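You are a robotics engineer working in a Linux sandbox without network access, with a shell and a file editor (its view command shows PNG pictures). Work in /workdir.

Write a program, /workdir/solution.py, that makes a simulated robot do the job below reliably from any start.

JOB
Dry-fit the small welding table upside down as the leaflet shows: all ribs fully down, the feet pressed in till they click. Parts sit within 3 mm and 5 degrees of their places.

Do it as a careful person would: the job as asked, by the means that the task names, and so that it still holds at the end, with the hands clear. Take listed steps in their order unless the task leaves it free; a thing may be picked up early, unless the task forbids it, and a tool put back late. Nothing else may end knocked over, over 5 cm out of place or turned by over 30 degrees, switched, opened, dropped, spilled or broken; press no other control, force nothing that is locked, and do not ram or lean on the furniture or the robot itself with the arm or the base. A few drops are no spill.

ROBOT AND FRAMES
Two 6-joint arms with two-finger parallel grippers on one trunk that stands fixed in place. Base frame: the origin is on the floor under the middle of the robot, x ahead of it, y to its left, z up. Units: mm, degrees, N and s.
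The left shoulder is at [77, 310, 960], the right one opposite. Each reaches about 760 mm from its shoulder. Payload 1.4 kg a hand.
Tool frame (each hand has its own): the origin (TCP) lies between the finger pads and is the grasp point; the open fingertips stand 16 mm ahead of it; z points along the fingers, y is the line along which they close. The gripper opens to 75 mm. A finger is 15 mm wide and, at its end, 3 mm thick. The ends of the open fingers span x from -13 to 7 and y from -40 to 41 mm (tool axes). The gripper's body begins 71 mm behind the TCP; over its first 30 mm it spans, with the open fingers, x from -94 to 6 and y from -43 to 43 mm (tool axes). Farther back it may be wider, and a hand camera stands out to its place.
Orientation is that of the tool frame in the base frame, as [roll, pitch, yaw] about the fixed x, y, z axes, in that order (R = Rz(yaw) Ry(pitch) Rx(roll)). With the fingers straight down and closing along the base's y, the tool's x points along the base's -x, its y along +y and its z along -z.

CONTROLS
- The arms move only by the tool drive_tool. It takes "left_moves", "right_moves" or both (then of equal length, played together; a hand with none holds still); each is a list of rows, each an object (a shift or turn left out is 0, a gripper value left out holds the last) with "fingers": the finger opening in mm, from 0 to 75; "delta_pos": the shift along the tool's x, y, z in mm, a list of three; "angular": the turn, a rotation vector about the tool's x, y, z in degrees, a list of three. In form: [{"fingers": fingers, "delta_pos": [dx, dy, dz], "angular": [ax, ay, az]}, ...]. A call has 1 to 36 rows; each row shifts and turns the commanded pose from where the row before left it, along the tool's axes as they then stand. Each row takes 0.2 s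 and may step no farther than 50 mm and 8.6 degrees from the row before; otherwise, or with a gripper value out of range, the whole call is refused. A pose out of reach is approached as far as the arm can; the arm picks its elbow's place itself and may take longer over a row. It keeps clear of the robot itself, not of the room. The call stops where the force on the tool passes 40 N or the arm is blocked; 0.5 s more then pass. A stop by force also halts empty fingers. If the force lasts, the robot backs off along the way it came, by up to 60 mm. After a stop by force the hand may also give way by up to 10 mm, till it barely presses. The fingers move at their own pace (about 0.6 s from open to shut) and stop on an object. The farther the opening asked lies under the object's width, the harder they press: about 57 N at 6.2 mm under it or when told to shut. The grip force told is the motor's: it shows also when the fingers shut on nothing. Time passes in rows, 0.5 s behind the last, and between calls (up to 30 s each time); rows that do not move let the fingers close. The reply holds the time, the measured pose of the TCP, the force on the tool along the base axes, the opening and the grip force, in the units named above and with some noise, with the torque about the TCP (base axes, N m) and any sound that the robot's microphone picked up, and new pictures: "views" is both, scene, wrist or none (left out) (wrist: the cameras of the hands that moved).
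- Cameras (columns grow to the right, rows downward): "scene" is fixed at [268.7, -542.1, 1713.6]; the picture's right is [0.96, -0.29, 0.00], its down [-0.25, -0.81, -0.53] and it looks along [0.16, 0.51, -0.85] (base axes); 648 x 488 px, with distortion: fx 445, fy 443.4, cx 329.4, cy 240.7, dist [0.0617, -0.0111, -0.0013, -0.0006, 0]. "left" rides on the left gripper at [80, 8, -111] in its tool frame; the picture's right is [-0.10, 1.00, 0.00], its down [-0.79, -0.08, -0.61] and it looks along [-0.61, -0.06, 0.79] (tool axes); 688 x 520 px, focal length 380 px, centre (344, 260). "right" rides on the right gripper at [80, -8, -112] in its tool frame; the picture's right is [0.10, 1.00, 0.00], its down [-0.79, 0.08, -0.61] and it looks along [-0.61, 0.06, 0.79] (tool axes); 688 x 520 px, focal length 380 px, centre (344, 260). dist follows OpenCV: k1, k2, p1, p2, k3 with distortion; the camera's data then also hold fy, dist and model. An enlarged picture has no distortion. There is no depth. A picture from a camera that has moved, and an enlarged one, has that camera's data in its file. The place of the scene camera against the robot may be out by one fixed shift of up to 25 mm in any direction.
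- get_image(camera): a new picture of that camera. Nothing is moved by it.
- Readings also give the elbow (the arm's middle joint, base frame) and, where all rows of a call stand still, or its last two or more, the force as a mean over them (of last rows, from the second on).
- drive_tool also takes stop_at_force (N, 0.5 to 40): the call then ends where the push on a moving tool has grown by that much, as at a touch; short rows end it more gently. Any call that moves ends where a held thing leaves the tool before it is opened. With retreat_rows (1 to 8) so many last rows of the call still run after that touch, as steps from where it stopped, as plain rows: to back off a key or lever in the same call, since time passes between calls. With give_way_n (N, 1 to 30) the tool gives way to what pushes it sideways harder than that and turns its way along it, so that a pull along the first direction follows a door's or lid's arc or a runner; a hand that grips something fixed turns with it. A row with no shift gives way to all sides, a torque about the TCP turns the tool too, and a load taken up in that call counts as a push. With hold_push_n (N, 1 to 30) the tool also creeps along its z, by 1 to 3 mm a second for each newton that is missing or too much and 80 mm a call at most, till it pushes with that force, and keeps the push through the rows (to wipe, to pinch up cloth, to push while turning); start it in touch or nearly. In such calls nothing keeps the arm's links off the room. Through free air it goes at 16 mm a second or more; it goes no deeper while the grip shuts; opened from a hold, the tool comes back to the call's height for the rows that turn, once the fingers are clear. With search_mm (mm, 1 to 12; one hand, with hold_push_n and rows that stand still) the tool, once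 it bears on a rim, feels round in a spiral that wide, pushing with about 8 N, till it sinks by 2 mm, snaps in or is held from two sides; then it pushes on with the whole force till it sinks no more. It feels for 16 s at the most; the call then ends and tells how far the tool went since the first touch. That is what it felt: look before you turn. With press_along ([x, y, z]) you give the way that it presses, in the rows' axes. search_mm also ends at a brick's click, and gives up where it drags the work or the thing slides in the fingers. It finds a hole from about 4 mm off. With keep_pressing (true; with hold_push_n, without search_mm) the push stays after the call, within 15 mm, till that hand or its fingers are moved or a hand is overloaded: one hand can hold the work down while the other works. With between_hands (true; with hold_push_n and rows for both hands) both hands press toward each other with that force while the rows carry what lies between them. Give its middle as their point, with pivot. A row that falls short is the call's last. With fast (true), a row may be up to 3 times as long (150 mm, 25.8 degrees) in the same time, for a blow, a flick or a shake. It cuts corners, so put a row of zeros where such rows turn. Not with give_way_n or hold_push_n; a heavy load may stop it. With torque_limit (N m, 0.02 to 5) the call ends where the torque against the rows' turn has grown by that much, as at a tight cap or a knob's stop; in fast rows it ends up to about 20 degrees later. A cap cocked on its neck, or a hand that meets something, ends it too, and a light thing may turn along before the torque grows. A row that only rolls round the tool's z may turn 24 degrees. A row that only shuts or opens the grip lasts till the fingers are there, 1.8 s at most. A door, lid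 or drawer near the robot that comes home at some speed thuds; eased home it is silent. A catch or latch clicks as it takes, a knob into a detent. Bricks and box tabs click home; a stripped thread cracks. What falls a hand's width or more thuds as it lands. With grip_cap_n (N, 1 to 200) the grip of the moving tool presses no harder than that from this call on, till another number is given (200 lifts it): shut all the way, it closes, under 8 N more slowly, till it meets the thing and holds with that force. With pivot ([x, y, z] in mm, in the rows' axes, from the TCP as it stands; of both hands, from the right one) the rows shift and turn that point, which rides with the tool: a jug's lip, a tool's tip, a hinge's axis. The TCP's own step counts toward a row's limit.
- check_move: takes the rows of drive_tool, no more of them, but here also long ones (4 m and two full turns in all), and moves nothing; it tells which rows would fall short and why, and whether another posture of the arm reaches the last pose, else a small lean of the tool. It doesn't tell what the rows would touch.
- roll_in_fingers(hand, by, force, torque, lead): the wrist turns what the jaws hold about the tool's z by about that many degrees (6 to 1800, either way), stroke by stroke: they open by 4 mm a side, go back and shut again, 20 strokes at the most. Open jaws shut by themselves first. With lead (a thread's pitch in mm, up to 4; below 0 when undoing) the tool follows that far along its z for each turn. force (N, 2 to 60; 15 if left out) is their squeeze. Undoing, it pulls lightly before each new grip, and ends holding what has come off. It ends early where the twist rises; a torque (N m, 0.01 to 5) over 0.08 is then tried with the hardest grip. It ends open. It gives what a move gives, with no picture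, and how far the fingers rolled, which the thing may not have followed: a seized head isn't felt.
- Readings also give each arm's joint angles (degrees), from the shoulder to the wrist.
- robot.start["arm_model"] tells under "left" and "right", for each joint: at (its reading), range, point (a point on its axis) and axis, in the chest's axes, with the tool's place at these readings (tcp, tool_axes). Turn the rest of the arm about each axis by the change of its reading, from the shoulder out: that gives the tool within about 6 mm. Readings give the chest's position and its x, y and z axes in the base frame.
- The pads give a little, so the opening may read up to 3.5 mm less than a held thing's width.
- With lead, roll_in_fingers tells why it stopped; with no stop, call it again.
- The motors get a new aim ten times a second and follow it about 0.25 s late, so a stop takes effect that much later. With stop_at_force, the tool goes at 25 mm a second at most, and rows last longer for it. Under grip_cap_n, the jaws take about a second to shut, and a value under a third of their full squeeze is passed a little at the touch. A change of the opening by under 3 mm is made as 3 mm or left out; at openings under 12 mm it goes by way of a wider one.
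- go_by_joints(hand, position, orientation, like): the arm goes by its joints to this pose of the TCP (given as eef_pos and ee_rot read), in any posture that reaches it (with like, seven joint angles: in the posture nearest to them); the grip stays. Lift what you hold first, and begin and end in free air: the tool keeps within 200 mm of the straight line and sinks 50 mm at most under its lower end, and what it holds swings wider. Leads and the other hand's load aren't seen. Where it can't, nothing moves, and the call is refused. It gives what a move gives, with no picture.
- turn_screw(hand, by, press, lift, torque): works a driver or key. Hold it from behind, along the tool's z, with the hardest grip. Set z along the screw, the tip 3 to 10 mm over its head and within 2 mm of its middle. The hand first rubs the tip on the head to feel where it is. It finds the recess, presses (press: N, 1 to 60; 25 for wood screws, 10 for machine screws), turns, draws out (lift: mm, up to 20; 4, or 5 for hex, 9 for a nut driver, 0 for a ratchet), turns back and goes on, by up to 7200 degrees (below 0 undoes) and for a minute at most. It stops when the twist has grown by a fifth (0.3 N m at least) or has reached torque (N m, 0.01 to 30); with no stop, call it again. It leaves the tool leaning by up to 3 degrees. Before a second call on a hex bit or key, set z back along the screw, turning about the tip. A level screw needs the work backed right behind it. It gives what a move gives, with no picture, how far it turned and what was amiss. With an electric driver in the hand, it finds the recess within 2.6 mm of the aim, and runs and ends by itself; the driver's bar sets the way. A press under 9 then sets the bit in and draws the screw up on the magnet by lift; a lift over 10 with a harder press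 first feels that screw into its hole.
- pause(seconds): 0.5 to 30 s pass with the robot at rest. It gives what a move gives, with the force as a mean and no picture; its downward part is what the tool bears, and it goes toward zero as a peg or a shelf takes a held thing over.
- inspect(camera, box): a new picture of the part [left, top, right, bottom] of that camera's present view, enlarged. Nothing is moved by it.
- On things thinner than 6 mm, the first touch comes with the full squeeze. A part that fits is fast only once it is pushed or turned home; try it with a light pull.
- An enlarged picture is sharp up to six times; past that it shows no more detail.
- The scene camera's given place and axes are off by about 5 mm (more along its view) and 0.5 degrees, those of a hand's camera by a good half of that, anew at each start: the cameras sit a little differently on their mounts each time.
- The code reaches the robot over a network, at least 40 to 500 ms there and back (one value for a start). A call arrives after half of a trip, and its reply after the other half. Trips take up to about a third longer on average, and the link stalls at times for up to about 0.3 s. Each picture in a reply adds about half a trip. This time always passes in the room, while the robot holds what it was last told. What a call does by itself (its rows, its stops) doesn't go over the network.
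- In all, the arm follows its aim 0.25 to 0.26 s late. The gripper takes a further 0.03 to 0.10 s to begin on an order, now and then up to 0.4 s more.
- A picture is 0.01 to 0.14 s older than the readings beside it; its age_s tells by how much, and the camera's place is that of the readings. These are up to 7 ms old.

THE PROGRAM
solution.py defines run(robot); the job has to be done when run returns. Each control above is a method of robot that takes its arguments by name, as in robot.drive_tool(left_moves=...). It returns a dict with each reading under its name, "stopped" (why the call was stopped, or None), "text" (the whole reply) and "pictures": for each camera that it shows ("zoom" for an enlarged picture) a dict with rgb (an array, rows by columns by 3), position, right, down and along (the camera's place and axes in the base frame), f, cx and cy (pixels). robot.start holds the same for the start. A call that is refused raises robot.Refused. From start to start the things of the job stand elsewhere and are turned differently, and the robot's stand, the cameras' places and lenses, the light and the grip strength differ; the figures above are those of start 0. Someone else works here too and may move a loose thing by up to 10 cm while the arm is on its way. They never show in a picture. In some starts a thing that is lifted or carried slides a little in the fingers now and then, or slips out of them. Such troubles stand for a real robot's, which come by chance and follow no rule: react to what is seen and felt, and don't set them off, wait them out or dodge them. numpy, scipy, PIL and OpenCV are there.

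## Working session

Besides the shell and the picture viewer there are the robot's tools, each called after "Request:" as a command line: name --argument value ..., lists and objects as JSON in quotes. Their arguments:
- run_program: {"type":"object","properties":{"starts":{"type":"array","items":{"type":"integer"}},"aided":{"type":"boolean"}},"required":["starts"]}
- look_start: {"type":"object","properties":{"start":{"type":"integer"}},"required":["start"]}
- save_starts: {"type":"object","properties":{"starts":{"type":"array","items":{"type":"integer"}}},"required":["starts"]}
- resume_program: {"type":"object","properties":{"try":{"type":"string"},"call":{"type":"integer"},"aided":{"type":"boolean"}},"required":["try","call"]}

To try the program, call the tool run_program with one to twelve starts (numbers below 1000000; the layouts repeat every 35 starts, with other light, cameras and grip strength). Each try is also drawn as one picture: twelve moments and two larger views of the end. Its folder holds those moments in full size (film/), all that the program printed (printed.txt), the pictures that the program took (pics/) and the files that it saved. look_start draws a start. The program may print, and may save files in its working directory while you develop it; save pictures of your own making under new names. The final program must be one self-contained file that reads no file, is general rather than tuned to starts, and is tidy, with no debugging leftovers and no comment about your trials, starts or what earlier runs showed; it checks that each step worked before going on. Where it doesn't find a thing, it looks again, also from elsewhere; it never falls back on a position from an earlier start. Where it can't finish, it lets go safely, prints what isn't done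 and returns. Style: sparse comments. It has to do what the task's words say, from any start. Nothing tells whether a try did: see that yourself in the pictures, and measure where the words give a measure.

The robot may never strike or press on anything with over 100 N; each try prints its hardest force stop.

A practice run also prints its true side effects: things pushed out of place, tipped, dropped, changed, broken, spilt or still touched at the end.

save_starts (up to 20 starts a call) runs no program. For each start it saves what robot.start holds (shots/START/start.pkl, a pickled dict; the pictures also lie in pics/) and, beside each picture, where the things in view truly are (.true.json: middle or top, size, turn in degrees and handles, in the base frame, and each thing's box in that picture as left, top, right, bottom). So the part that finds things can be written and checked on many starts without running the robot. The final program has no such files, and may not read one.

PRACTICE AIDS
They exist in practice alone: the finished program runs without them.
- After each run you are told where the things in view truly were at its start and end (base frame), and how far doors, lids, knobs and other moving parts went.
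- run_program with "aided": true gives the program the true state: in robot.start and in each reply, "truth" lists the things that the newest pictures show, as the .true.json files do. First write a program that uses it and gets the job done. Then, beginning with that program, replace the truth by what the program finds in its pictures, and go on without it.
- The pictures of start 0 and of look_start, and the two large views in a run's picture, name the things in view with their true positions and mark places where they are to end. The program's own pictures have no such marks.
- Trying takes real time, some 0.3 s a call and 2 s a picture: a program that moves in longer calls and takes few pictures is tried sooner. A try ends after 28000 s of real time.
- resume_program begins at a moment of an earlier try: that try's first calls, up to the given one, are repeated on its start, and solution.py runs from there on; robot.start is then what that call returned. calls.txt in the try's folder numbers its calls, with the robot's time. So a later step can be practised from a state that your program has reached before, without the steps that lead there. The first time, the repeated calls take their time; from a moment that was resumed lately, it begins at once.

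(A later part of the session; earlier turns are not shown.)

View /workdir/v/m.png

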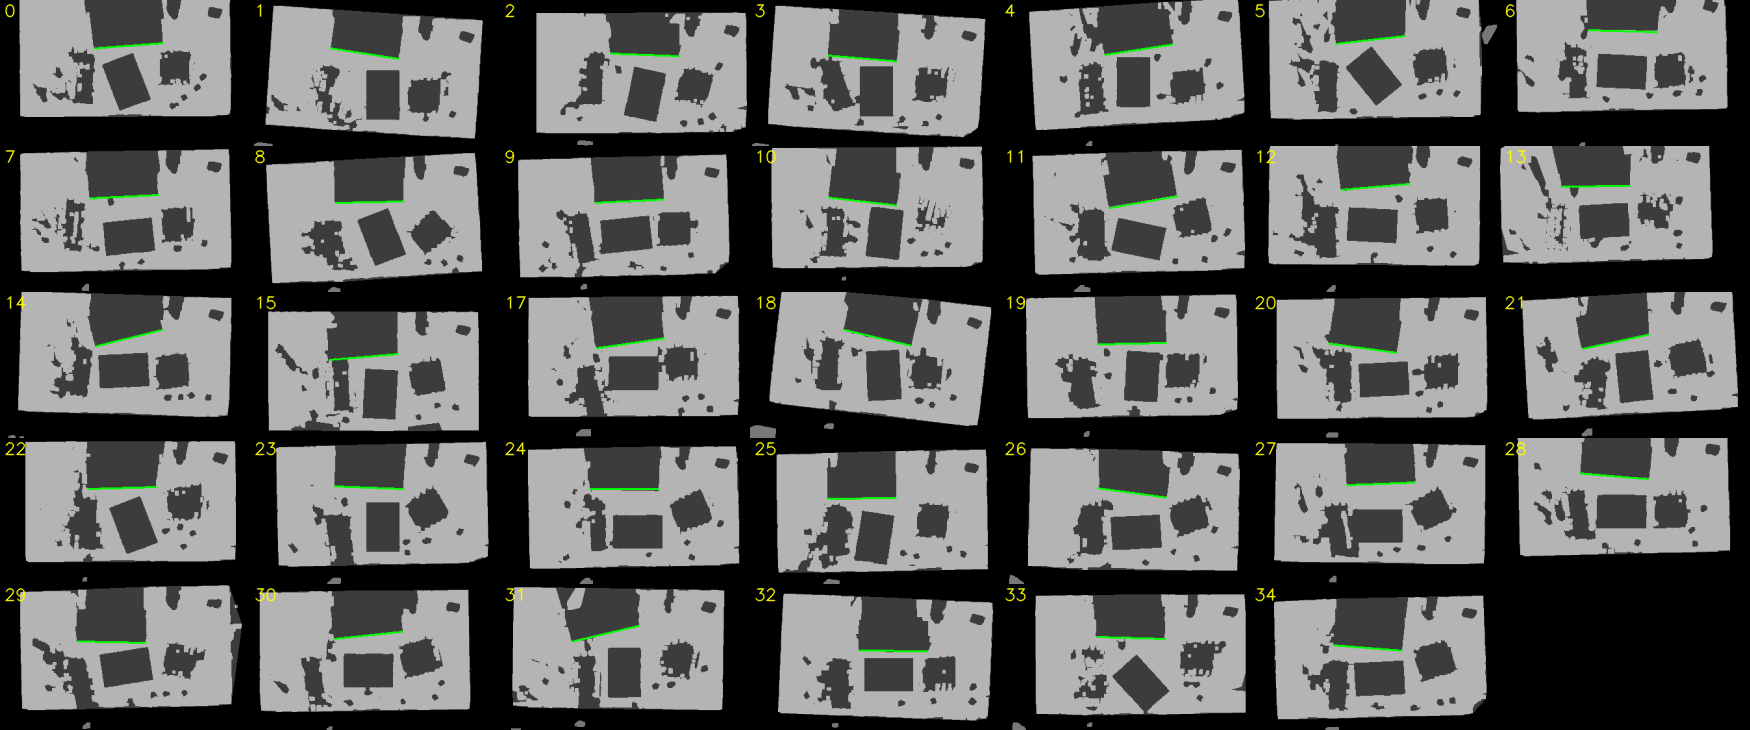

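```bash
cd /workdir; ls; ls src runs | head -80; wc -l src/*.py
```

```text
cal.pkl
chk.py
dev.py
e1.py
e2.py
e3.py
e4.py
e5.py
fing.pkl
lag.pkl
ld.py
meas.pkl
mont.py
pics
runs
shots
solution.py
src
start0
stats.py
t1.py
t10.py
t11.py
t12.py
t13.py
t14.py
t15.py
t16.py
t17.py
t18.py
t19.py
t2.py
t20.py
t21.py
t22.py
t23.py
t24.py
t25.py
t3.py
t4.py
t5.py
t6.py
t7.py
t8.py
t9.py
truth.py
v
runs:
002_start1
005_start5
006_start5
007_start5
008_start5
009_start5
010_start5
011_start25
011_start31
011_start9
012_start0
012_start1
012_start10
012_start11
012_start2
012_start3
012_start4
012_start5
012_start6
012_start7
012_start8
012_start9
013_start12
013_start13
013_start14
013_start15
013_start17
013_start18
013_start19
013_start20
013_start21
013_start22
013_start23
013_start24
014_start25
014_start26
014_start27
014_start28
014_start29
014_start30
014_start31
014_start32
014_start33
014_start34
015_start25
015_start9

src:
arm.py
exp.py
find.py
fit.py
kin.py
model.py
shapes.py
space.py
  144 src/arm.py
   34 src/exp.py
  122 src/find.py
  238 src/fit.py
  125 src/kin.py
   83 src/model.py
   82 src/shapes.py
  104 src/space.py
  932 total
```

```bash
cd /workdir; cat src/kin.py src/shapes.py src/fit.py
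```

```text
from functools import lru_cache

import numpy as np
import cv2
from scipy.fft import fft2, ifft2
from scipy.linalg import block_diag
from scipy.sparse.csgraph import dijkstra
from scipy.spatial import cKDTree
from scipy.spatial.distance import cdist
from scipy.spatial.transform import Rotation as Rot


def rotm(w):
    return cv2.Rodrigues(np.radians(np.asarray(w, float)))[0]


def rotv(R):
    return Rot.from_matrix(R[:3, :3]).as_rotvec(degrees=True)


def frame(p=(0, 0, 0), w=(0, 0, 0)):
    T = np.eye(4)
    T[:3, :3] = rotm(w)
    T[:3, 3] = p
    return T


def spin(axis, angle):
    """Turns about x, y or z, for one angle or a stack of them."""
    a, i, j = np.radians(angle), (axis + 1) % 3, (axis + 2) % 3
    T = np.tile(np.eye(4), np.shape(a) + (1, 1))
    T[..., i, i] = T[..., j, j] = np.cos(a)
    T[..., j, i], T[..., i, j] = np.sin(a), -np.sin(a)
    return T


def inv(T):
    U = np.eye(4)
    U[:3, :3] = T[:3, :3].T
    U[:3, 3] = -T[:3, :3].T @ T[:3, 3]
    return U


def apply(T, P):
    P = np.asarray(P, float)
    return P @ T[..., :3, :3].swapaxes(-1, -2) + (T[..., :3, 3] if P.ndim == 1 or T.ndim == 2 else T[..., None, :3, 3])


def shifted(T, d):
    U = T.copy()
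    U[..., :3, 3] += d
    return U


FLIP = np.diag([-1.0, 1.0, -1.0, 1.0])


def down(p, yaw=0.0, lean=0.0):
    """Fingers down; the camera looks toward the heading yaw, and lean raises the fingers that way."""
    return frame(p, (0, 0, yaw)) @ frame(w=(0, -lean, 0)) @ FLIP


class Chain:
    """Joints: azimuth, shoulder, elbow, wrist pitch, wrist side tilt, roll."""
    UPPER, FORE, BEND, WRIST = 264.0, 252.24, 13.76, 74.0
    TOOL = np.array([44.0, 0.0, 166.5])
    LOW = np.array([-140, -88, 22, -88, -88, -118.0])
    HIGH = np.array([140, 118, 175, 88, 88, 118.0])
    LEVER = np.array([7.5, 7.5, 6, 4, 3.6, 2.2])

    def __init__(self, start, hand):
        point = np.array(start['arm_model'][hand]['point']) + np.round(start['chest position'])
        self.base = np.array([point[0, 0], point[0, 1], point[1, 2]])

    def joints(self, q):
        """Shoulder, elbow, pitch joint and wrist centre."""
        a = np.radians(np.cumsum(q[..., 1:4], -1) - [0, self.BEND, 0])
        L, zero = np.array([self.UPPER, self.FORE, self.WRIST]), np.zeros_like(a[..., :1])
        r = np.cumsum(np.concatenate([zero + 20, L * np.sin(a)], -1), -1)
        z = np.cumsum(np.concatenate([zero, L * np.cos(a)], -1), -1)
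        az = np.radians(q[..., :1])
        return self.base + np.stack([r * np.cos(az), r * np.sin(az), z], -1)

    def wrist(self, q):
        return spin(2, q[..., 0]) @ spin(1, q[..., 1:4].sum(-1)) @ spin(0, q[..., 4])

    def fk(self, q):
        T = self.wrist(q) @ spin(2, q[..., 5])
        T[..., :3, 3] = self.joints(q)[..., 3, :] + T[..., :3, :3] @ self.TOOL
        return T

    def jacobian(self, q, point):
        """For each joint, a point's shift (mm) and turn per radian."""
        J, W, side = self.joints(q), self.wrist(q), spin(2, q[..., 0])[..., :3, 1]
        axes = np.stack([side * 0 + (0, 0, 1), side, side, side, W[..., :3, 0], W[..., :3, 2]], -2)
        on = np.concatenate([J[..., :1, :] * 0 + self.base, J, J[..., 3:, :]], -2)
        return np.concatenate([np.cross(axes, point[..., None, :] - on), axes], -1)

    def solve(self, T):
        """Joints for a pose or a stack of poses; out of reach, the elbow's angle goes on falling."""
        R = T[..., :3, :3]
        W = T[..., :3, 3] - R @ self.TOOL - self.base
        az = np.arctan2(W[..., 1], W[..., 0])
        c, s = np.cos(az)[..., None], np.sin(az)[..., None]
        out, side = c * R[..., 0, :] + s * R[..., 1, :], c * R[..., 1, :] - s * R[..., 0, :]
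        pitch = np.arctan2(out[..., 2], R[..., 2, 2]) % (2 * np.pi)
        tilt = -np.arcsin(np.clip(side[..., 2], -1, 1))
        roll = np.arctan2(side[..., 0], side[..., 1])
        r = np.hypot(W[..., 0], W[..., 1]) - 20 - self.WRIST * np.sin(pitch)
        z = W[..., 2] - self.WRIST * np.cos(pitch)
        k = (r * r + z * z - self.UPPER ** 2 - self.FORE ** 2) / (2 * self.UPPER * self.FORE)
        bend = np.arccos(np.clip(k, -1, 1))
        q1 = np.arctan2(r, z) - np.arctan2(self.FORE * np.sin(bend), self.UPPER + self.FORE * np.cos(bend))
        q2 = bend + np.radians(self.BEND)
        return np.degrees(np.stack([az, q1, q2 - np.maximum(k - 1, 0), pitch - q1 - q2, tilt, roll], -1))

    def room(self, q):
        return np.minimum(q - self.LOW, self.HIGH - q).min(-1)


def read_pose(r, hand):
    T = np.eye(4)
    T[:3, :3] = Rot.from_euler('xyz', r[hand + '_ee_rot'], degrees=True).as_matrix()
    T[:3, 3] = r[hand + '_eef_pos']
    return T


BENCH = 740.0
LONG_Y = (-85.0, -49.25, 49.25, 85.0)
CROSS_X = (-135.0, -99.25, -33.0, 33.0, 99.25, 135.0)


class Shape:
    """Short pieces of a part's sharp edges, with their two faces' normals, and boxes that fill it."""

    def __init__(self, boxes):
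        self.boxes = np.array(boxes, float).reshape(-1, 2, 3)
        self.hull = np.array([self.boxes[:, 0].min(0), self.boxes[:, 1].max(0)])
        self.pieces = np.zeros((0, 13))

    def edge(self, a, b, n1, n2, convex=True, step=5.0):
        n = max(1, round(np.linalg.norm(b - a) / step))
        rows = [np.r_[a + (b - a) * (i + 0.5) / n, (b - a) / n, n1, n2, convex] for i in range(n)]
        self.pieces = np.vstack([self.pieces, rows])

    def prism(self, outline, low, high, axes=np.eye(3), caps=(1, -1), sides=True):
        u, v, w = np.asarray(axes, float)
        P = [x * u + y * v for x, y in outline]
        N = [np.cross(b - a, w) / np.linalg.norm(b - a) for a, b in zip(P, P[1:] + P[:1])]
        for i, (a, b) in enumerate(zip(P, P[1:] + P[:1])):
            for cap in caps:
                h = w * (high if cap > 0 else low)
                self.edge(a + h, b + h, N[i], cap * w)
            if sides and N[i] @ N[i - 1] < 0.8:
                self.edge(a + w * low, a + w * high, N[i - 1], N[i], np.cross(N[i - 1], N[i]) @ w > 0)
        return self


def rect(w, h, x=0.0, y=0.0):
    return [(x + a * w / 2, y + b * h / 2) for a, b in ((-1, -1), (1, -1), (1, 1), (-1, 1))]


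def plate_shape():
    s = Shape([[(-150, -100, -6), (150, 100, 0)]]).prism(rect(300, 200), -6, 0, caps=(1,), sides=False)
    for x in (-66, 66):
        for y in LONG_Y:
            s.prism(rect(30.3, 5.3, x, y)[::-1], -6, 0, caps=(1,), sides=False)
    for x in (-66, 0, 66):
        for y in (-25, 25):
            ring = [(x + 8.0 * np.cos(a), y - 8.0 * np.sin(a)) for a in np.radians(range(0, 360, 30))]
            s.prism(ring, -6, 0, caps=(1,), sides=False)
    return s


def rib_shape(half, notches, up):
    """Origin in the middle of the top edge; the notches open upward (with tabs below) or downward."""
    z, d = (0, -1) if up else (-44, 1)
    cut = [(x + a, z + d * b) for x in notches for a, b in ((-4.3, 0), (-2.8, 3), (-2.8, 22.4), (2.8, 22.4), (2.8, 3), (4.3, 0))]
    tabs = [(x + a, -44 - b) for x in (-66, 66) for a, b in ((-15, 0), (-15, 3.5), (-13.5, 5.4), (13.5, 5.4), (15, 3.5), (15, 0))]
    lower, upper = (tabs, cut) if up else (cut, [])
    outline = [(-half, -44), *lower, (half, -44), (half, 0), *upper[::-1], (-half, 0)]
    ends = [-half, *[x + a for x in notches for a in (-4, 4)], half]
    boxes = [[(a, -2.5, -44), (b, 2.5, 0)] for a, b in zip(ends[::2], ends[1::2])]
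    boxes.append([(-half, -2.5, -44 if up else -21.5), (half, 2.5, -22.5 if up else 0)])
    if up:
        boxes += [[(x - 14, -2.5, -49), (x + 14, 2.5, -40)] for x in (-66, 66)]
    return Shape(boxes).prism(outline, -2.5, 2.5, [(1, 0, 0), (0, 0, 1), (0, -1, 0)])


def leg_shape():
    s = Shape([[(-15, -15, -120), (15, 15, 0)]]).prism(rect(30, 30), -120, 0)
    return s.prism(rect(26, 26)[::-1], -120, 0, caps=(1,), sides=False)


def foot_shape():
    s = Shape([[(-15, -15, -10), (15, 15, 0)], [(-12.5, -12.5, -24), (12.5, 12.5, -9)]])
    return s.prism(rect(29.4, 29.4), -9.7, -0.3).prism(rect(25, 25), -24, -10, caps=(-1,))


def rack_shape(bar, half):
    return Shape([[(-bar - 11, -half, 0), (bar + 11, half, 8)]] + [[(x - 10, -half, 0), (x + 10, half, 26)] for x in (-bar, bar)])


SHAPES = {'plate': plate_shape(), 'long': rib_shape(145, CROSS_X, True), 'cross': rib_shape(95, LONG_Y, False),
          'leg': leg_shape(), 'foot': foot_shape(), 'long rack': rack_shape(79, 72), 'cross rack': rack_shape(69, 108),
          'leaflet': Shape([[(0, -210, -150), (297, 210, 0)]]).prism(rect(297, 420, 148.5), -3, 0, caps=(1,), sides=False),
          'stand': Shape([[(-200, -435, 600), (166, 435, 862)]])}


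def twist(T):
    return np.r_[T[:3, 3], rotv(T)]


def spread(*sigmas):
    return np.diag(np.square(np.array(sigmas, float)))


class Node:
    """A pose on its parent, with the value and covariance (own axes, mm and degrees) expected of it."""

    def __init__(self, T, cov=None, parent=None):
        self.parent = parent
        self.expect(T, cov)

    def expect(self, T, cov):
        self.T, self.T0, self.cov, self.post = T.copy(), T.copy(), cov, cov

    def chain(self):
        return (self.parent.chain() if self.parent else []) + [self]

    @property
    def world(self):
        return self.parent.world @ self.T if self.parent else self.T


class Part(Node):
    def __init__(self, kind, T, cov=None, parent=None, shape=None):
        super().__init__(T, cov, parent)
        self.kind, self.shape = kind, shape or SHAPES[kind]


def gripper_hulls(gap):
    """Convex pieces of the fingers and the gripper's body, in the tool frame."""
    levels = [(16.5, -4, 3), (-6, -16, 7.5), (-58, -70, 24), (-72, -94, 26)]
    hulls = [[(x, y, z) for x in (-94, 14) for y in (-52, 52) for z in (-62, -90)]]
    for side in (-1, 1):
        for pair in zip(levels, levels[1:]):
            hulls.append([(x, side * (gap / 2 + y), z) for z, back, thick in pair for x in (back, 7) for y in (0, thick)])
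    return np.array(hulls, float)


class View:
    """A hand camera's picture; tool is the node of that hand's true pose."""

    def __init__(self, picture, tool, mount, gap):
        self.rgb, self.tool, self.mount = picture['rgb'], tool, mount
        self.f, self.centre = picture['f'], np.array([picture['cx'], picture['cy']]) - 0.5
        self.log = cv2.GaussianBlur(np.log(self.rgb.astype(np.float32) + 12), (0, 0), 0.7)
        self.size = np.array(self.rgb.shape[1::-1])
        mask = np.zeros(self.rgb.shape[:2], np.uint8)
        for hull in gripper_hulls(gap):
            cv2.fillConvexPoly(mask, cv2.convexHull(self.pixels(apply(inv(mount), hull)).astype(np.int32)), 1)
        grow = 2 * int(self.f / 65) + 1
        self.clear = cv2.dilate(mask, np.ones((grow, grow), np.uint8)) == 0

    @property
    def camera(self):
        return self.tool.world @ self.mount

    def pixels(self, P):
        return self.centre + self.f * P[..., :2] / np.maximum(P[..., 2:], 5)

    def project(self, P):
        return self.pixels(apply(inv(self.camera), P))

    def shows(self, uv, border=3):
        inside = np.all((uv > border) & (uv < self.size - 1 - border), -1)
        ij = np.clip(uv, 0, self.size - 1).astype(int)
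        return inside & self.clear[ij[..., 1], ij[..., 0]]


def hidden(P, eye, parts, shrink=0.25):
    """Which of the points P are behind a part when seen from the eye."""
    out = np.zeros(len(P), bool)
    for part in parts:
        U = inv(part.world)
        o, d = apply(U, eye), (P - eye) @ U[:3, :3].T
        d = 1 / np.where(np.abs(d) < 1e-6, 1e-6, d)
        boxes = part.shape.boxes + [[shrink], [-shrink]]
        todo = np.flatnonzero(~out)
        for B in (part.shape.hull[None], boxes):
            a, b = (B[:, 0] - o) * d[todo, None], (B[:, 1] - o) * d[todo, None]
            near, far = np.minimum(a, b).max(-1), np.maximum(a, b).min(-1)
            todo = todo[((near < far) & (near < 1) & (far > 0)).any(1)]
        out[todo] = True
    return out


class Edges:
    """The edge pieces of some parts that a view should show, and the picture's edges beside each."""

    def __init__(self, view, parts, screens):
        self.view, self.parts = view, parts
        eye, rows = view.camera[:3, 3], []
        for k, part in enumerate(parts):
            S, W = part.shape.pieces, part.world
            ray = apply(inv(W), eye) - S[:, :3]
            a, b = (S[:, 6:9] * ray).sum(1) > 0, (S[:, 9:12] * ray).sum(1) > 0
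            S = S[np.where(S[:, 12] > 0, a | b, a & b)]
            rows.append(np.c_[np.full(len(S), k), S[:, :3], apply(W, S[:, :3]), S[:, 3:6] @ W[:3, :3].T])
        R = np.vstack(rows)
        a, b = view.project(R[:, 4:7] - R[:, 7:] / 2), view.project(R[:, 4:7] + R[:, 7:] / 2)
        ahead = apply(inv(view.camera), R[:, 4:7])[:, 2] > 25
        keep = np.flatnonzero(ahead & view.shows(a) & view.shows(b) & (np.linalg.norm(b - a, axis=1) > 1.5))
        keep = keep[~hidden(R[keep, 4:7], eye, screens)]
        uv, along = view.project(R[keep, 4:7]), (b - a)[keep]
        length = np.linalg.norm(along, axis=1)
        normal = along[:, ::-1] * [-1, 1] / length[:, None]
        i, j = cKDTree(uv).query_pairs(10, output_type='ndarray').T
        apart = np.abs(((uv[j] - uv[i]) * normal[i]).sum(1))
        beside = np.abs(((uv[j] - uv[i]) * along[i]).sum(1)) < 0.6 * length[i] ** 2
        merged = beside & (apart > 0.5) & (apart < 2.2) & (np.abs((normal[i] * normal[j]).sum(1)) > 0.9)
        alone = np.ones(len(keep), bool)
        alone[i[merged]] = alone[j[merged]] = False
        self.owner, self.local = R[keep[alone], 0].astype(int), R[keep[alone], 1:4]
        self.uv, self.along, self.normal = uv[alone], along[alone], normal[alone]
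        self.weight = np.clip(length[alone] / 8, 0.25, 1)

    def search(self, reach, keep=6):
        self.peak, self.strength = np.zeros((2, len(self.uv), keep))
        if not len(self.uv):
            return
        t = np.arange(-reach - 2, reach + 3)
        at = self.uv[:, None] + self.normal[:, None] * t[:, None]
        profile = 0
        for s in np.linspace(-0.36, 0.36, 5):
            grid = (at + s * self.along[:, None]).astype(np.float32)
            profile = profile + cv2.remap(self.view.log, grid, None, cv2.INTER_LINEAR, borderMode=cv2.BORDER_REPLICATE) / 5
        d = (profile[:, 2:] - profile[:, :-2]) / 2
        grey = d.mean(-1)
        g = np.sqrt(grey ** 2 + 2 * ((d - grey[..., None]) ** 2).mean(-1))
        a, b, c = g[:, :-2], g[:, 1:-1], g[:, 2:]
        top = np.where((b > a) & (b >= c) & self.view.shows(at[:, 2:-2], 1), b, 0)
        place = t[2:-2] + 0.5 * (a - c) / np.minimum(a - 2 * b + c, -1e-6)
        best = np.argsort(-top, 1)[:, :keep]
        top = np.take_along_axis(top, best, 1)
        self.peak = np.take_along_axis(place, best, 1)
        self.strength = top ** 2 / (top ** 2 + 0.018 ** 2) * (0.6 + 0.4 * top / (top[:, :1] + 1e-6))

    def linear(self, nodes):
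        """How far each piece now lies from where it was sought, and how that changes with the nodes."""
        view, U = self.view, inv(self.view.camera)
        P, J = np.zeros((len(self.uv), 3)), np.zeros((len(self.uv), 6 * len(nodes)))
        for k, part in enumerate(self.parts):
            P[self.owner == k] = apply(U @ part.world, self.local[self.owner == k])
        n = self.normal
        grad = view.f / P[:, 2:] * np.c_[n, -(n * P[:, :2]).sum(1) / P[:, 2]]
        for i, node in enumerate(nodes):
            sign = np.array([float(node in p.chain()) for p in self.parts])[self.owner] - (node is view.tool)
            M = U @ node.world
            J[:, 6 * i:6 * i + 6] = sign[:, None] * np.c_[grad @ M[:3, :3], np.radians(np.cross(P - M[:3, 3], grad)) @ M[:3, :3]]
        return ((view.pixels(P) - self.uv) * n).sum(1), J

    def match(self, parts=None, within=1.2):
        """The share of the pieces that lie on an edge of the picture, and their number."""
        off = self.peak - self.linear([])[0][:, None]
        good = ((np.abs(off) < within) & (self.strength > 0.2)).any(1)
        use = np.isin(self.owner, [k for k, p in enumerate(self.parts) if parts is None or p in parts])
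        w = self.weight[use]
        return float(w @ good[use] / max(w.sum(), 1e-6)), float(w.sum())


def best_offset(t0, J, peak, strength, weight, reach, rng):
    """Anneals over the whitened offset z for the most edge under the pieces at t0 + J z."""
    if len(t0) > 350:
        pick = rng.choice(len(t0), 350, replace=False)
        t0, J, peak, strength, weight = t0[pick], J[pick], peak[pick], strength[pick], weight[pick]
    _, s, Vt = np.linalg.svd(np.vstack([J / np.sqrt(len(J)), 1e-4 * np.eye(J.shape[1])]), full_matrices=False)
    A = (J @ Vt.T).astype(np.float32)
    grid = np.arange(-reach - 3, reach + 3.1, 0.5)
    base = np.arange(len(t0)) * len(grid)
    Z = rng.normal(size=(2500, len(s))) * np.minimum(1, 3 * s) * 1.2
    blur = max(s[0] / 3, 1.2)
    while True:
        table = (strength[..., None] * np.exp(-0.5 * ((grid - peak[..., None]) / blur) ** 2)).max(1)
        table = ((table - 0.5 * table.mean(1, keepdims=True)) * weight[:, None]).astype(np.float32).ravel()
        for _ in range(2):
            index = np.clip((t0 - grid[0] + Z.astype(np.float32) @ A.T) * 2 + 0.5, 0, len(grid) - 1).astype(np.int32)
            score = table[base + index].sum(1) - 0.5 * (Z ** 2).sum(1)
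            elite = []
            for i in np.argsort(-score)[:300]:
                if not elite or np.linalg.norm((Z[elite] - Z[i]) * s, axis=1).min() > 0.6 * blur:
                    elite.append(i)
                    if len(elite) == 24:
                        break
            top = Z[elite]
            step = np.minimum(0.55 * blur / s, 0.6)
            Z = np.vstack([top, np.repeat(top, 36, 0) + rng.normal(size=(36 * len(top), len(s))) * step])
        if blur < 1.0:
            return top[0] @ Vt
        blur /= 1.6


def fit(views, parts, nodes, screens=None, search=True):
    """Moves the nodes till the parts' edges lie on those of the views. Returns the views' Edges."""
    screens = parts if screens is None else screens
    cov = block_diag(*[n.cov for n in nodes])
    prior, rng = np.linalg.inv(cov), np.random.default_rng(0)

    def step(delta):
        for n, d in zip(nodes, delta.reshape(-1, 6)):
            n.T = n.T @ frame(d[:3], d[3:])

    def gather(sets):
        t, J = (np.concatenate(x) for x in zip(*[e.linear(nodes) for e in sets]))
        return (t, J, *(np.concatenate([getattr(e, k) for e in sets]) for k in ('peak', 'strength', 'weight')))

    root = np.linalg.cholesky(block_diag(*[n.post for n in nodes]))
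    for scale in (1.0, 0.3) if search else ():
        sets = [Edges(v, parts, screens) for v in views]
        sigma = np.concatenate([np.linalg.norm(e.linear(nodes)[1] @ root, axis=1) for e in sets]) * scale
        if len(sigma) < 4 or np.percentile(sigma, 90) < 0.8:
            break
        reach = int(np.clip(3 * np.percentile(sigma, 90), 6, 90))
        for e in sets:
            e.search(reach, 6 + reach // 10)
        t, J, peak, strength, weight = gather(sets)
        step(scale * root @ best_offset(t, scale * J @ root, peak, strength, weight, reach, rng))
    for widths in ((2.0, 1.4, 1.0), (1.0, 0.8, 0.7, 0.7)):
        sets = [Edges(v, parts, screens) for v in views]
        for e in sets:
            e.search(6, 4)
        for width in widths:
            t, J, peak, strength, weight = gather(sets)
            off = peak - t[:, None]
            like = strength * np.exp(-0.5 * (off / width) ** 2)
            pick = like.argmax(1)[:, None]
            off, like = np.take_along_axis(off, pick, 1)[:, 0], np.take_along_axis(like, pick, 1)[:, 0]
            w = weight * like / (like + 0.15) / 0.8 ** 2
            H = J.T @ (J * w[:, None]) + prior
            step(np.linalg.solve(H, J.T @ (w * off) - prior @ np.concatenate([twist(inv(n.T0) @ n.T) for n in nodes])))
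    post = np.linalg.inv(H)
    for i, n in enumerate(nodes):
        n.post = post[6 * i:6 * i + 6, 6 * i:6 * i + 6]
    return sets
```

```bash
cd /workdir; cat src/model.py src/find.py
```

```text
def finger_outline(gap):
    s, front = Shape([[(0, 0, 0), (0, 0, 0)]]), np.array([1.0, 0, 0])
    for side in (-1, 1):
        P = [np.array([8.0, side * (gap / 2 + y), z]) for y, z in ((0, 10.6), (1.6, 9.6), (6.3, -16.4), (21, -51.4))]
        for a, b in zip(P, P[1:]):
            s.edge(a, b, front, front, step=2.5)
    return s


def camera_pose(picture):
    return frame(picture['position'], rotv(np.c_[picture['right'], picture['down'], picture['along']]))


def true_mount(mount, shots):
    """The camera's place on the gripper, from the fingers' outline in some (picture, opening) pairs."""
    fingers = Node(np.eye(4), spread(3.5, 3, 3.5, 0.3, 0.3, 0.3))
    for picture, gap in shots:
        view, part = View(picture, Node(np.eye(4)), mount, gap), Part('fingers', np.eye(4), None, fingers, finger_outline(gap))
        view.clear[:] = True
        before = fingers.T, fingers.post
        good = fit([view], [part], [fingers], [])[0].match()[0] > 0.7
        fingers.expect(*((fingers.T, fingers.post) if good else before))
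    return inv(fingers.T) @ mount


class Model(Chain):
    """Where the tool truly is at given joint readings.

    Parameters: joint offsets (6), base pose (6), tool pose (6), sag per N m (4), half the backlash (3).
    """
    MEAN = np.array([0, 0.2, -0.15, 0.6, 0, 0, 0, 0, -2.6, 0, -0.8, 0, -0.7, 0, -0.5, 0, 0, 0, 0.03, 0.11, 0.54, 1.4, 0.13, 0.1, 0.05])
    SIGMA = np.array([1.2, 0.3, 0.3, 2, 2, 2.5, 20, 16, 1.5, 0.25, 0.3, 2, 0.6, 0.6, 0.8, 0.2, 0.2, 0.2, 0.03, 0.06, 0.25, 0.3, 0.04, 0.04, 0.04])
    DRIFT = np.array([0.08, 0.08, 0.08, 0.12, 0.12, 0.12] + [0] * 6 + [0.3] * 3 + [0] * 10)
    PLAY = spread(0.25, 0.25, 0.25, 0.06, 0.06, 0.06)
    USUAL = np.array([0, 8, 5.5, 0.3, 0, 0])

    def __init__(self, start, hand):
        super().__init__(start, hand)
        self.theta, self.P, self.learnt_at = self.MEAN.copy(), np.diag(self.SIGMA ** 2), None

    def gravity(self, q):
        """The joint torques (N m) of the arm's own weight."""
        J = self.joints(q)
        weights = ((12, J[..., :2, :].mean(-2), 2), (10, J[..., 1:3, :].mean(-2), 3), (6, J[..., 2, :], 3),
                   (10, apply(self.fk(q), (-44, 0, -110)), 6))
        return sum(-w / 1000 * self.jacobian(q, p)[..., 2] * (np.arange(6) < n) for w, p, n in weights)

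    def bend(self, theta, torque, slack):
        return theta[:6] + np.r_[0, theta[18:22], 0] * torque - np.r_[theta[22], 0, 0, 0, theta[23:]] * slack

    def ends(self, theta):
        return frame(self.base + theta[6:9], theta[9:12]) @ frame(-self.base), frame(theta[12:15], theta[15:18])

    def pose(self, q, torque=None, slack=0.0, theta=None):
        theta = self.theta if theta is None else theta
        B, E = self.ends(theta)
        return B @ self.fk(q + self.bend(theta, self.gravity(q) if torque is None else torque, slack)) @ E

    def aim(self, T, torque=USUAL, slack=0.0):
        """The joint readings at which the tool is truly at T."""
        B, E = self.ends(self.theta)
        return self.solve(inv(B) @ T @ inv(E)) - self.bend(self.theta, torque, slack)

    def loosened(self, q):
        moved = 0.0 if self.learnt_at is None else min(0.15 + np.linalg.norm(q - self.learnt_at) / 40, 1.0)
        return self.P + np.diag(self.DRIFT ** 2) * moved

    def expect(self, node, q, torque, slack):
        T = self.pose(q, torque, slack)
        H = np.array([twist(inv(T) @ self.pose(q, torque, slack, self.theta + d / 100)) for d in np.eye(len(self.theta))]).T * 100
        node.expect(T, H @ self.loosened(q) @ H.T + self.PLAY)
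        node.reading, node.H = (q, torque, slack), H
        return node

    def learn(self, node):
        """Carries what a fit found for a node made by expect over to the parameters."""
        q = node.reading[0]
        P = self.loosened(q)
        K = P @ node.H.T @ np.linalg.inv(node.cov)
        self.theta = self.theta + K @ twist(inv(node.T0) @ node.T)
        self.P, self.learnt_at = P - K @ (node.cov - node.post) @ K.T, q


class Grid:
    """A level raster: rows along x, columns along y."""

    def __init__(self, low, high, step):
        self.low, self.step = np.array(low, float), step
        self.xy = np.dstack(np.meshgrid(*[np.arange(a, b, step) for a, b in zip(low, high)], indexing='ij'))
        self.size = self.xy.shape[:2]

    def index(self, xy):
        return (np.asarray(xy)[..., :2] - self.low) / self.step

    def at(self, values, xy):
        i = np.clip(np.round(self.index(xy)).astype(int), 0, np.array(self.size) - 1)
        return values[i[..., 0], i[..., 1]]

    def rectify(self, view, z):
        """The view's log colours on the level z, and how well it sees each cell."""
        P = apply(inv(view.camera), np.dstack([self.xy, np.full(self.size, z)])).astype(np.float32)
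        uv = view.pixels(P).astype(np.float32)
        distance = np.linalg.norm(P, axis=-1)
        seen = cv2.erode((view.shows(uv) & (P[..., 2] > 40)).astype(np.uint8), np.ones((5, 5), np.uint8))
        slope = (view.camera[2, 3] - z) / distance
        weight = seen * (slope > 0.3) * slope * np.minimum(300 / distance, 1) ** 2
        return cv2.remap(view.log, uv, None, cv2.INTER_LINEAR), weight.astype(np.float32)

    def colours(self, views, z):
        """The median of the views' log colours, and where there is one."""
        stack = [self.rectify(v, z) for v in views]
        count = sum(w > 0.05 for _, w in stack)
        ranked = np.sort([np.where(w[..., None] > 0.05, c, 99) for c, w in stack], 0)
        return np.take_along_axis(ranked, (np.maximum(count - 1, 0) // 2)[None, ..., None], 0)[0], count > 0

    def stamp(self, points, values):
        """The spectrum of a template that has these values at these offsets."""
        out = np.zeros(self.size, np.complex64)
        i = np.round(points[:, :2] / self.step).astype(int) % self.size
        np.add.at(out, (i[:, 0], i[:, 1]), values)
        return np.conj(fft2(out))

    def best(self, field, templates, yaws):
        """For each cell, the best score of the templates and its yaw."""
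        spectrum, score, turn = fft2(field), np.full(self.size, -9.0), np.zeros(self.size)
        for yaw in yaws:
            s = ifft2(spectrum * self.stamp(*templates(yaw))).real
            turn, score = np.where(s > score, yaw, turn), np.maximum(s, score)
        return score, turn

    def peaks(self, score, turn, z, apart, count):
        size = 2 * int(apart / self.step) + 1
        i, j = np.nonzero(score >= cv2.dilate(score, np.ones((size, size), np.uint8)))
        order = np.argsort(-score[i, j])[:count]
        return [(score[a, b], frame((*self.xy[a, b], z), (0, 0, turn[a, b]))) for a, b in zip(i[order], j[order])]


class Mosaic(Grid):
    """The bench from above, as most views agree on it."""

    def __init__(self, views):
        super().__init__((100, -768), (1000, 768), 4.0)
        colours, self.seen = self.colours(views, BENCH + 3)
        self.light = np.minimum(colours[..., 1], 6)
        middle = self.seen & (np.abs(self.xy - (450, 0)) < (200, 500)).all(-1)
        warmth = colours[..., 0] - colours[..., 2]
        steel, wood = np.percentile(warmth[middle], (10, 75))
        self.grey = np.clip((wood - warmth) / (wood - steel), 0, 1)
        self.usual = np.median(self.light[middle])

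    def rectangles(self, field, half, yaws, count):
        P = Grid(-np.array(half) - 22, np.array(half) + 23, self.step).xy.reshape(-1, 2)
        inside = np.all(np.abs(P) < half, 1)
        values = np.where(inside, 1 / inside.sum(), -0.7 / (~inside).sum())
        found = self.best(field * self.seen, lambda yaw: (P @ rotm((0, 0, yaw))[:2, :2].T, values), yaws)
        return [T for _, T in self.peaks(*found, BENCH, 40, count)]

    def plates(self):
        """The plate is an even, grey rectangle on the brown bench."""
        rough = cv2.blur(np.abs(cv2.Laplacian(self.light, cv2.CV_32F)), (5, 5))
        field = self.grey - np.minimum(rough * 2, 0.5) - np.clip(self.light - self.usual - 0.8, 0, 1) - 0.3
        return [shifted(T, (0, 0, 6)) for T in self.rectangles(field, (150, 100), range(0, 180, 3), 4)]

    def leaflet(self):
        """The leaflet is white, and leans back from a straight front edge."""
        white = np.clip(self.light - self.usual - 0.5, 0, 0.4)
        front = np.roll(white, -4, 0) - 2 * np.roll(white, 3, 0)
        T = self.rectangles(front, (5, 210), range(-45, 46, 2), 1)[0]
        return T @ frame(w=(0, -62, 0))

    def bench(self):
        """How far inside the bench's outline each cell lies, and which cells show bare bench."""
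        bare = cv2.morphologyEx((self.seen & (self.grey < 0.4)).astype(np.uint8), cv2.MORPH_OPEN, np.ones((5, 5), np.uint8))
        outlines = cv2.findContours(bare, cv2.RETR_EXTERNAL, cv2.CHAIN_APPROX_SIMPLE)[0]
        largest = max(map(cv2.contourArea, outlines))
        hull = cv2.convexHull(np.vstack([c for c in outlines if cv2.contourArea(c) > 0.2 * largest]))
        top = cv2.fillConvexPoly(np.zeros_like(bare), hull, 1)
        inside, outside = (cv2.distanceTransform(m, cv2.DIST_L2, 5) for m in (top, 1 - top))
        return (inside - outside) * self.step, bare > 0


def edge_field(grid, views, z):
    """The views' edges on the level z, with doubled angles; what truly lies on that level adds up."""
    total, weights = 0, 0
    for view in views:
        colours, weight = grid.rectify(view, z)
        g = cv2.Sobel(colours, cv2.CV_32F, 0, 1) + 1j * cv2.Sobel(colours, cv2.CV_32F, 1, 0)
        g = (g ** 2).mean(-1) + 2 * ((g - g.mean(-1, keepdims=True)) ** 2).mean(-1)
        size = np.abs(g)
        total, weights = total + weight * g / (0.6 * cv2.dilate(size, np.ones((3, 3))) + 0.4 * size + 0.05), weights + weight
    return total / (weights + 0.25)


def guesses(grid, views, kind, rest, yaws, count):
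    """Likely poses of a part that stands as in the pose rest, by the outline of its top."""
    S = SHAPES[kind].pieces
    P, along = apply(rest, S[:, :3]), S[:, 3:6] @ rest[:3, :3].T
    z = P[:, 2].max()
    top = (P[:, 2] > z - 0.5) & (np.abs(along[:, 2]) < 0.1)
    P, along = np.vstack([P[top] + k * along[top] for k in (-1 / 3, 0, 1 / 3)]), np.tile(along[top], (3, 1))
    values = -np.exp(2j * np.arctan2(along[:, 1], along[:, 0])) / len(P)
    found = grid.best(edge_field(grid, views, z), lambda yaw: (P @ rotm((0, 0, yaw)).T, values * np.exp(2j * np.radians(yaw))), yaws)
    return [(score, T @ rest) for score, T in grid.peaks(*found, 0, 14, count)]
```

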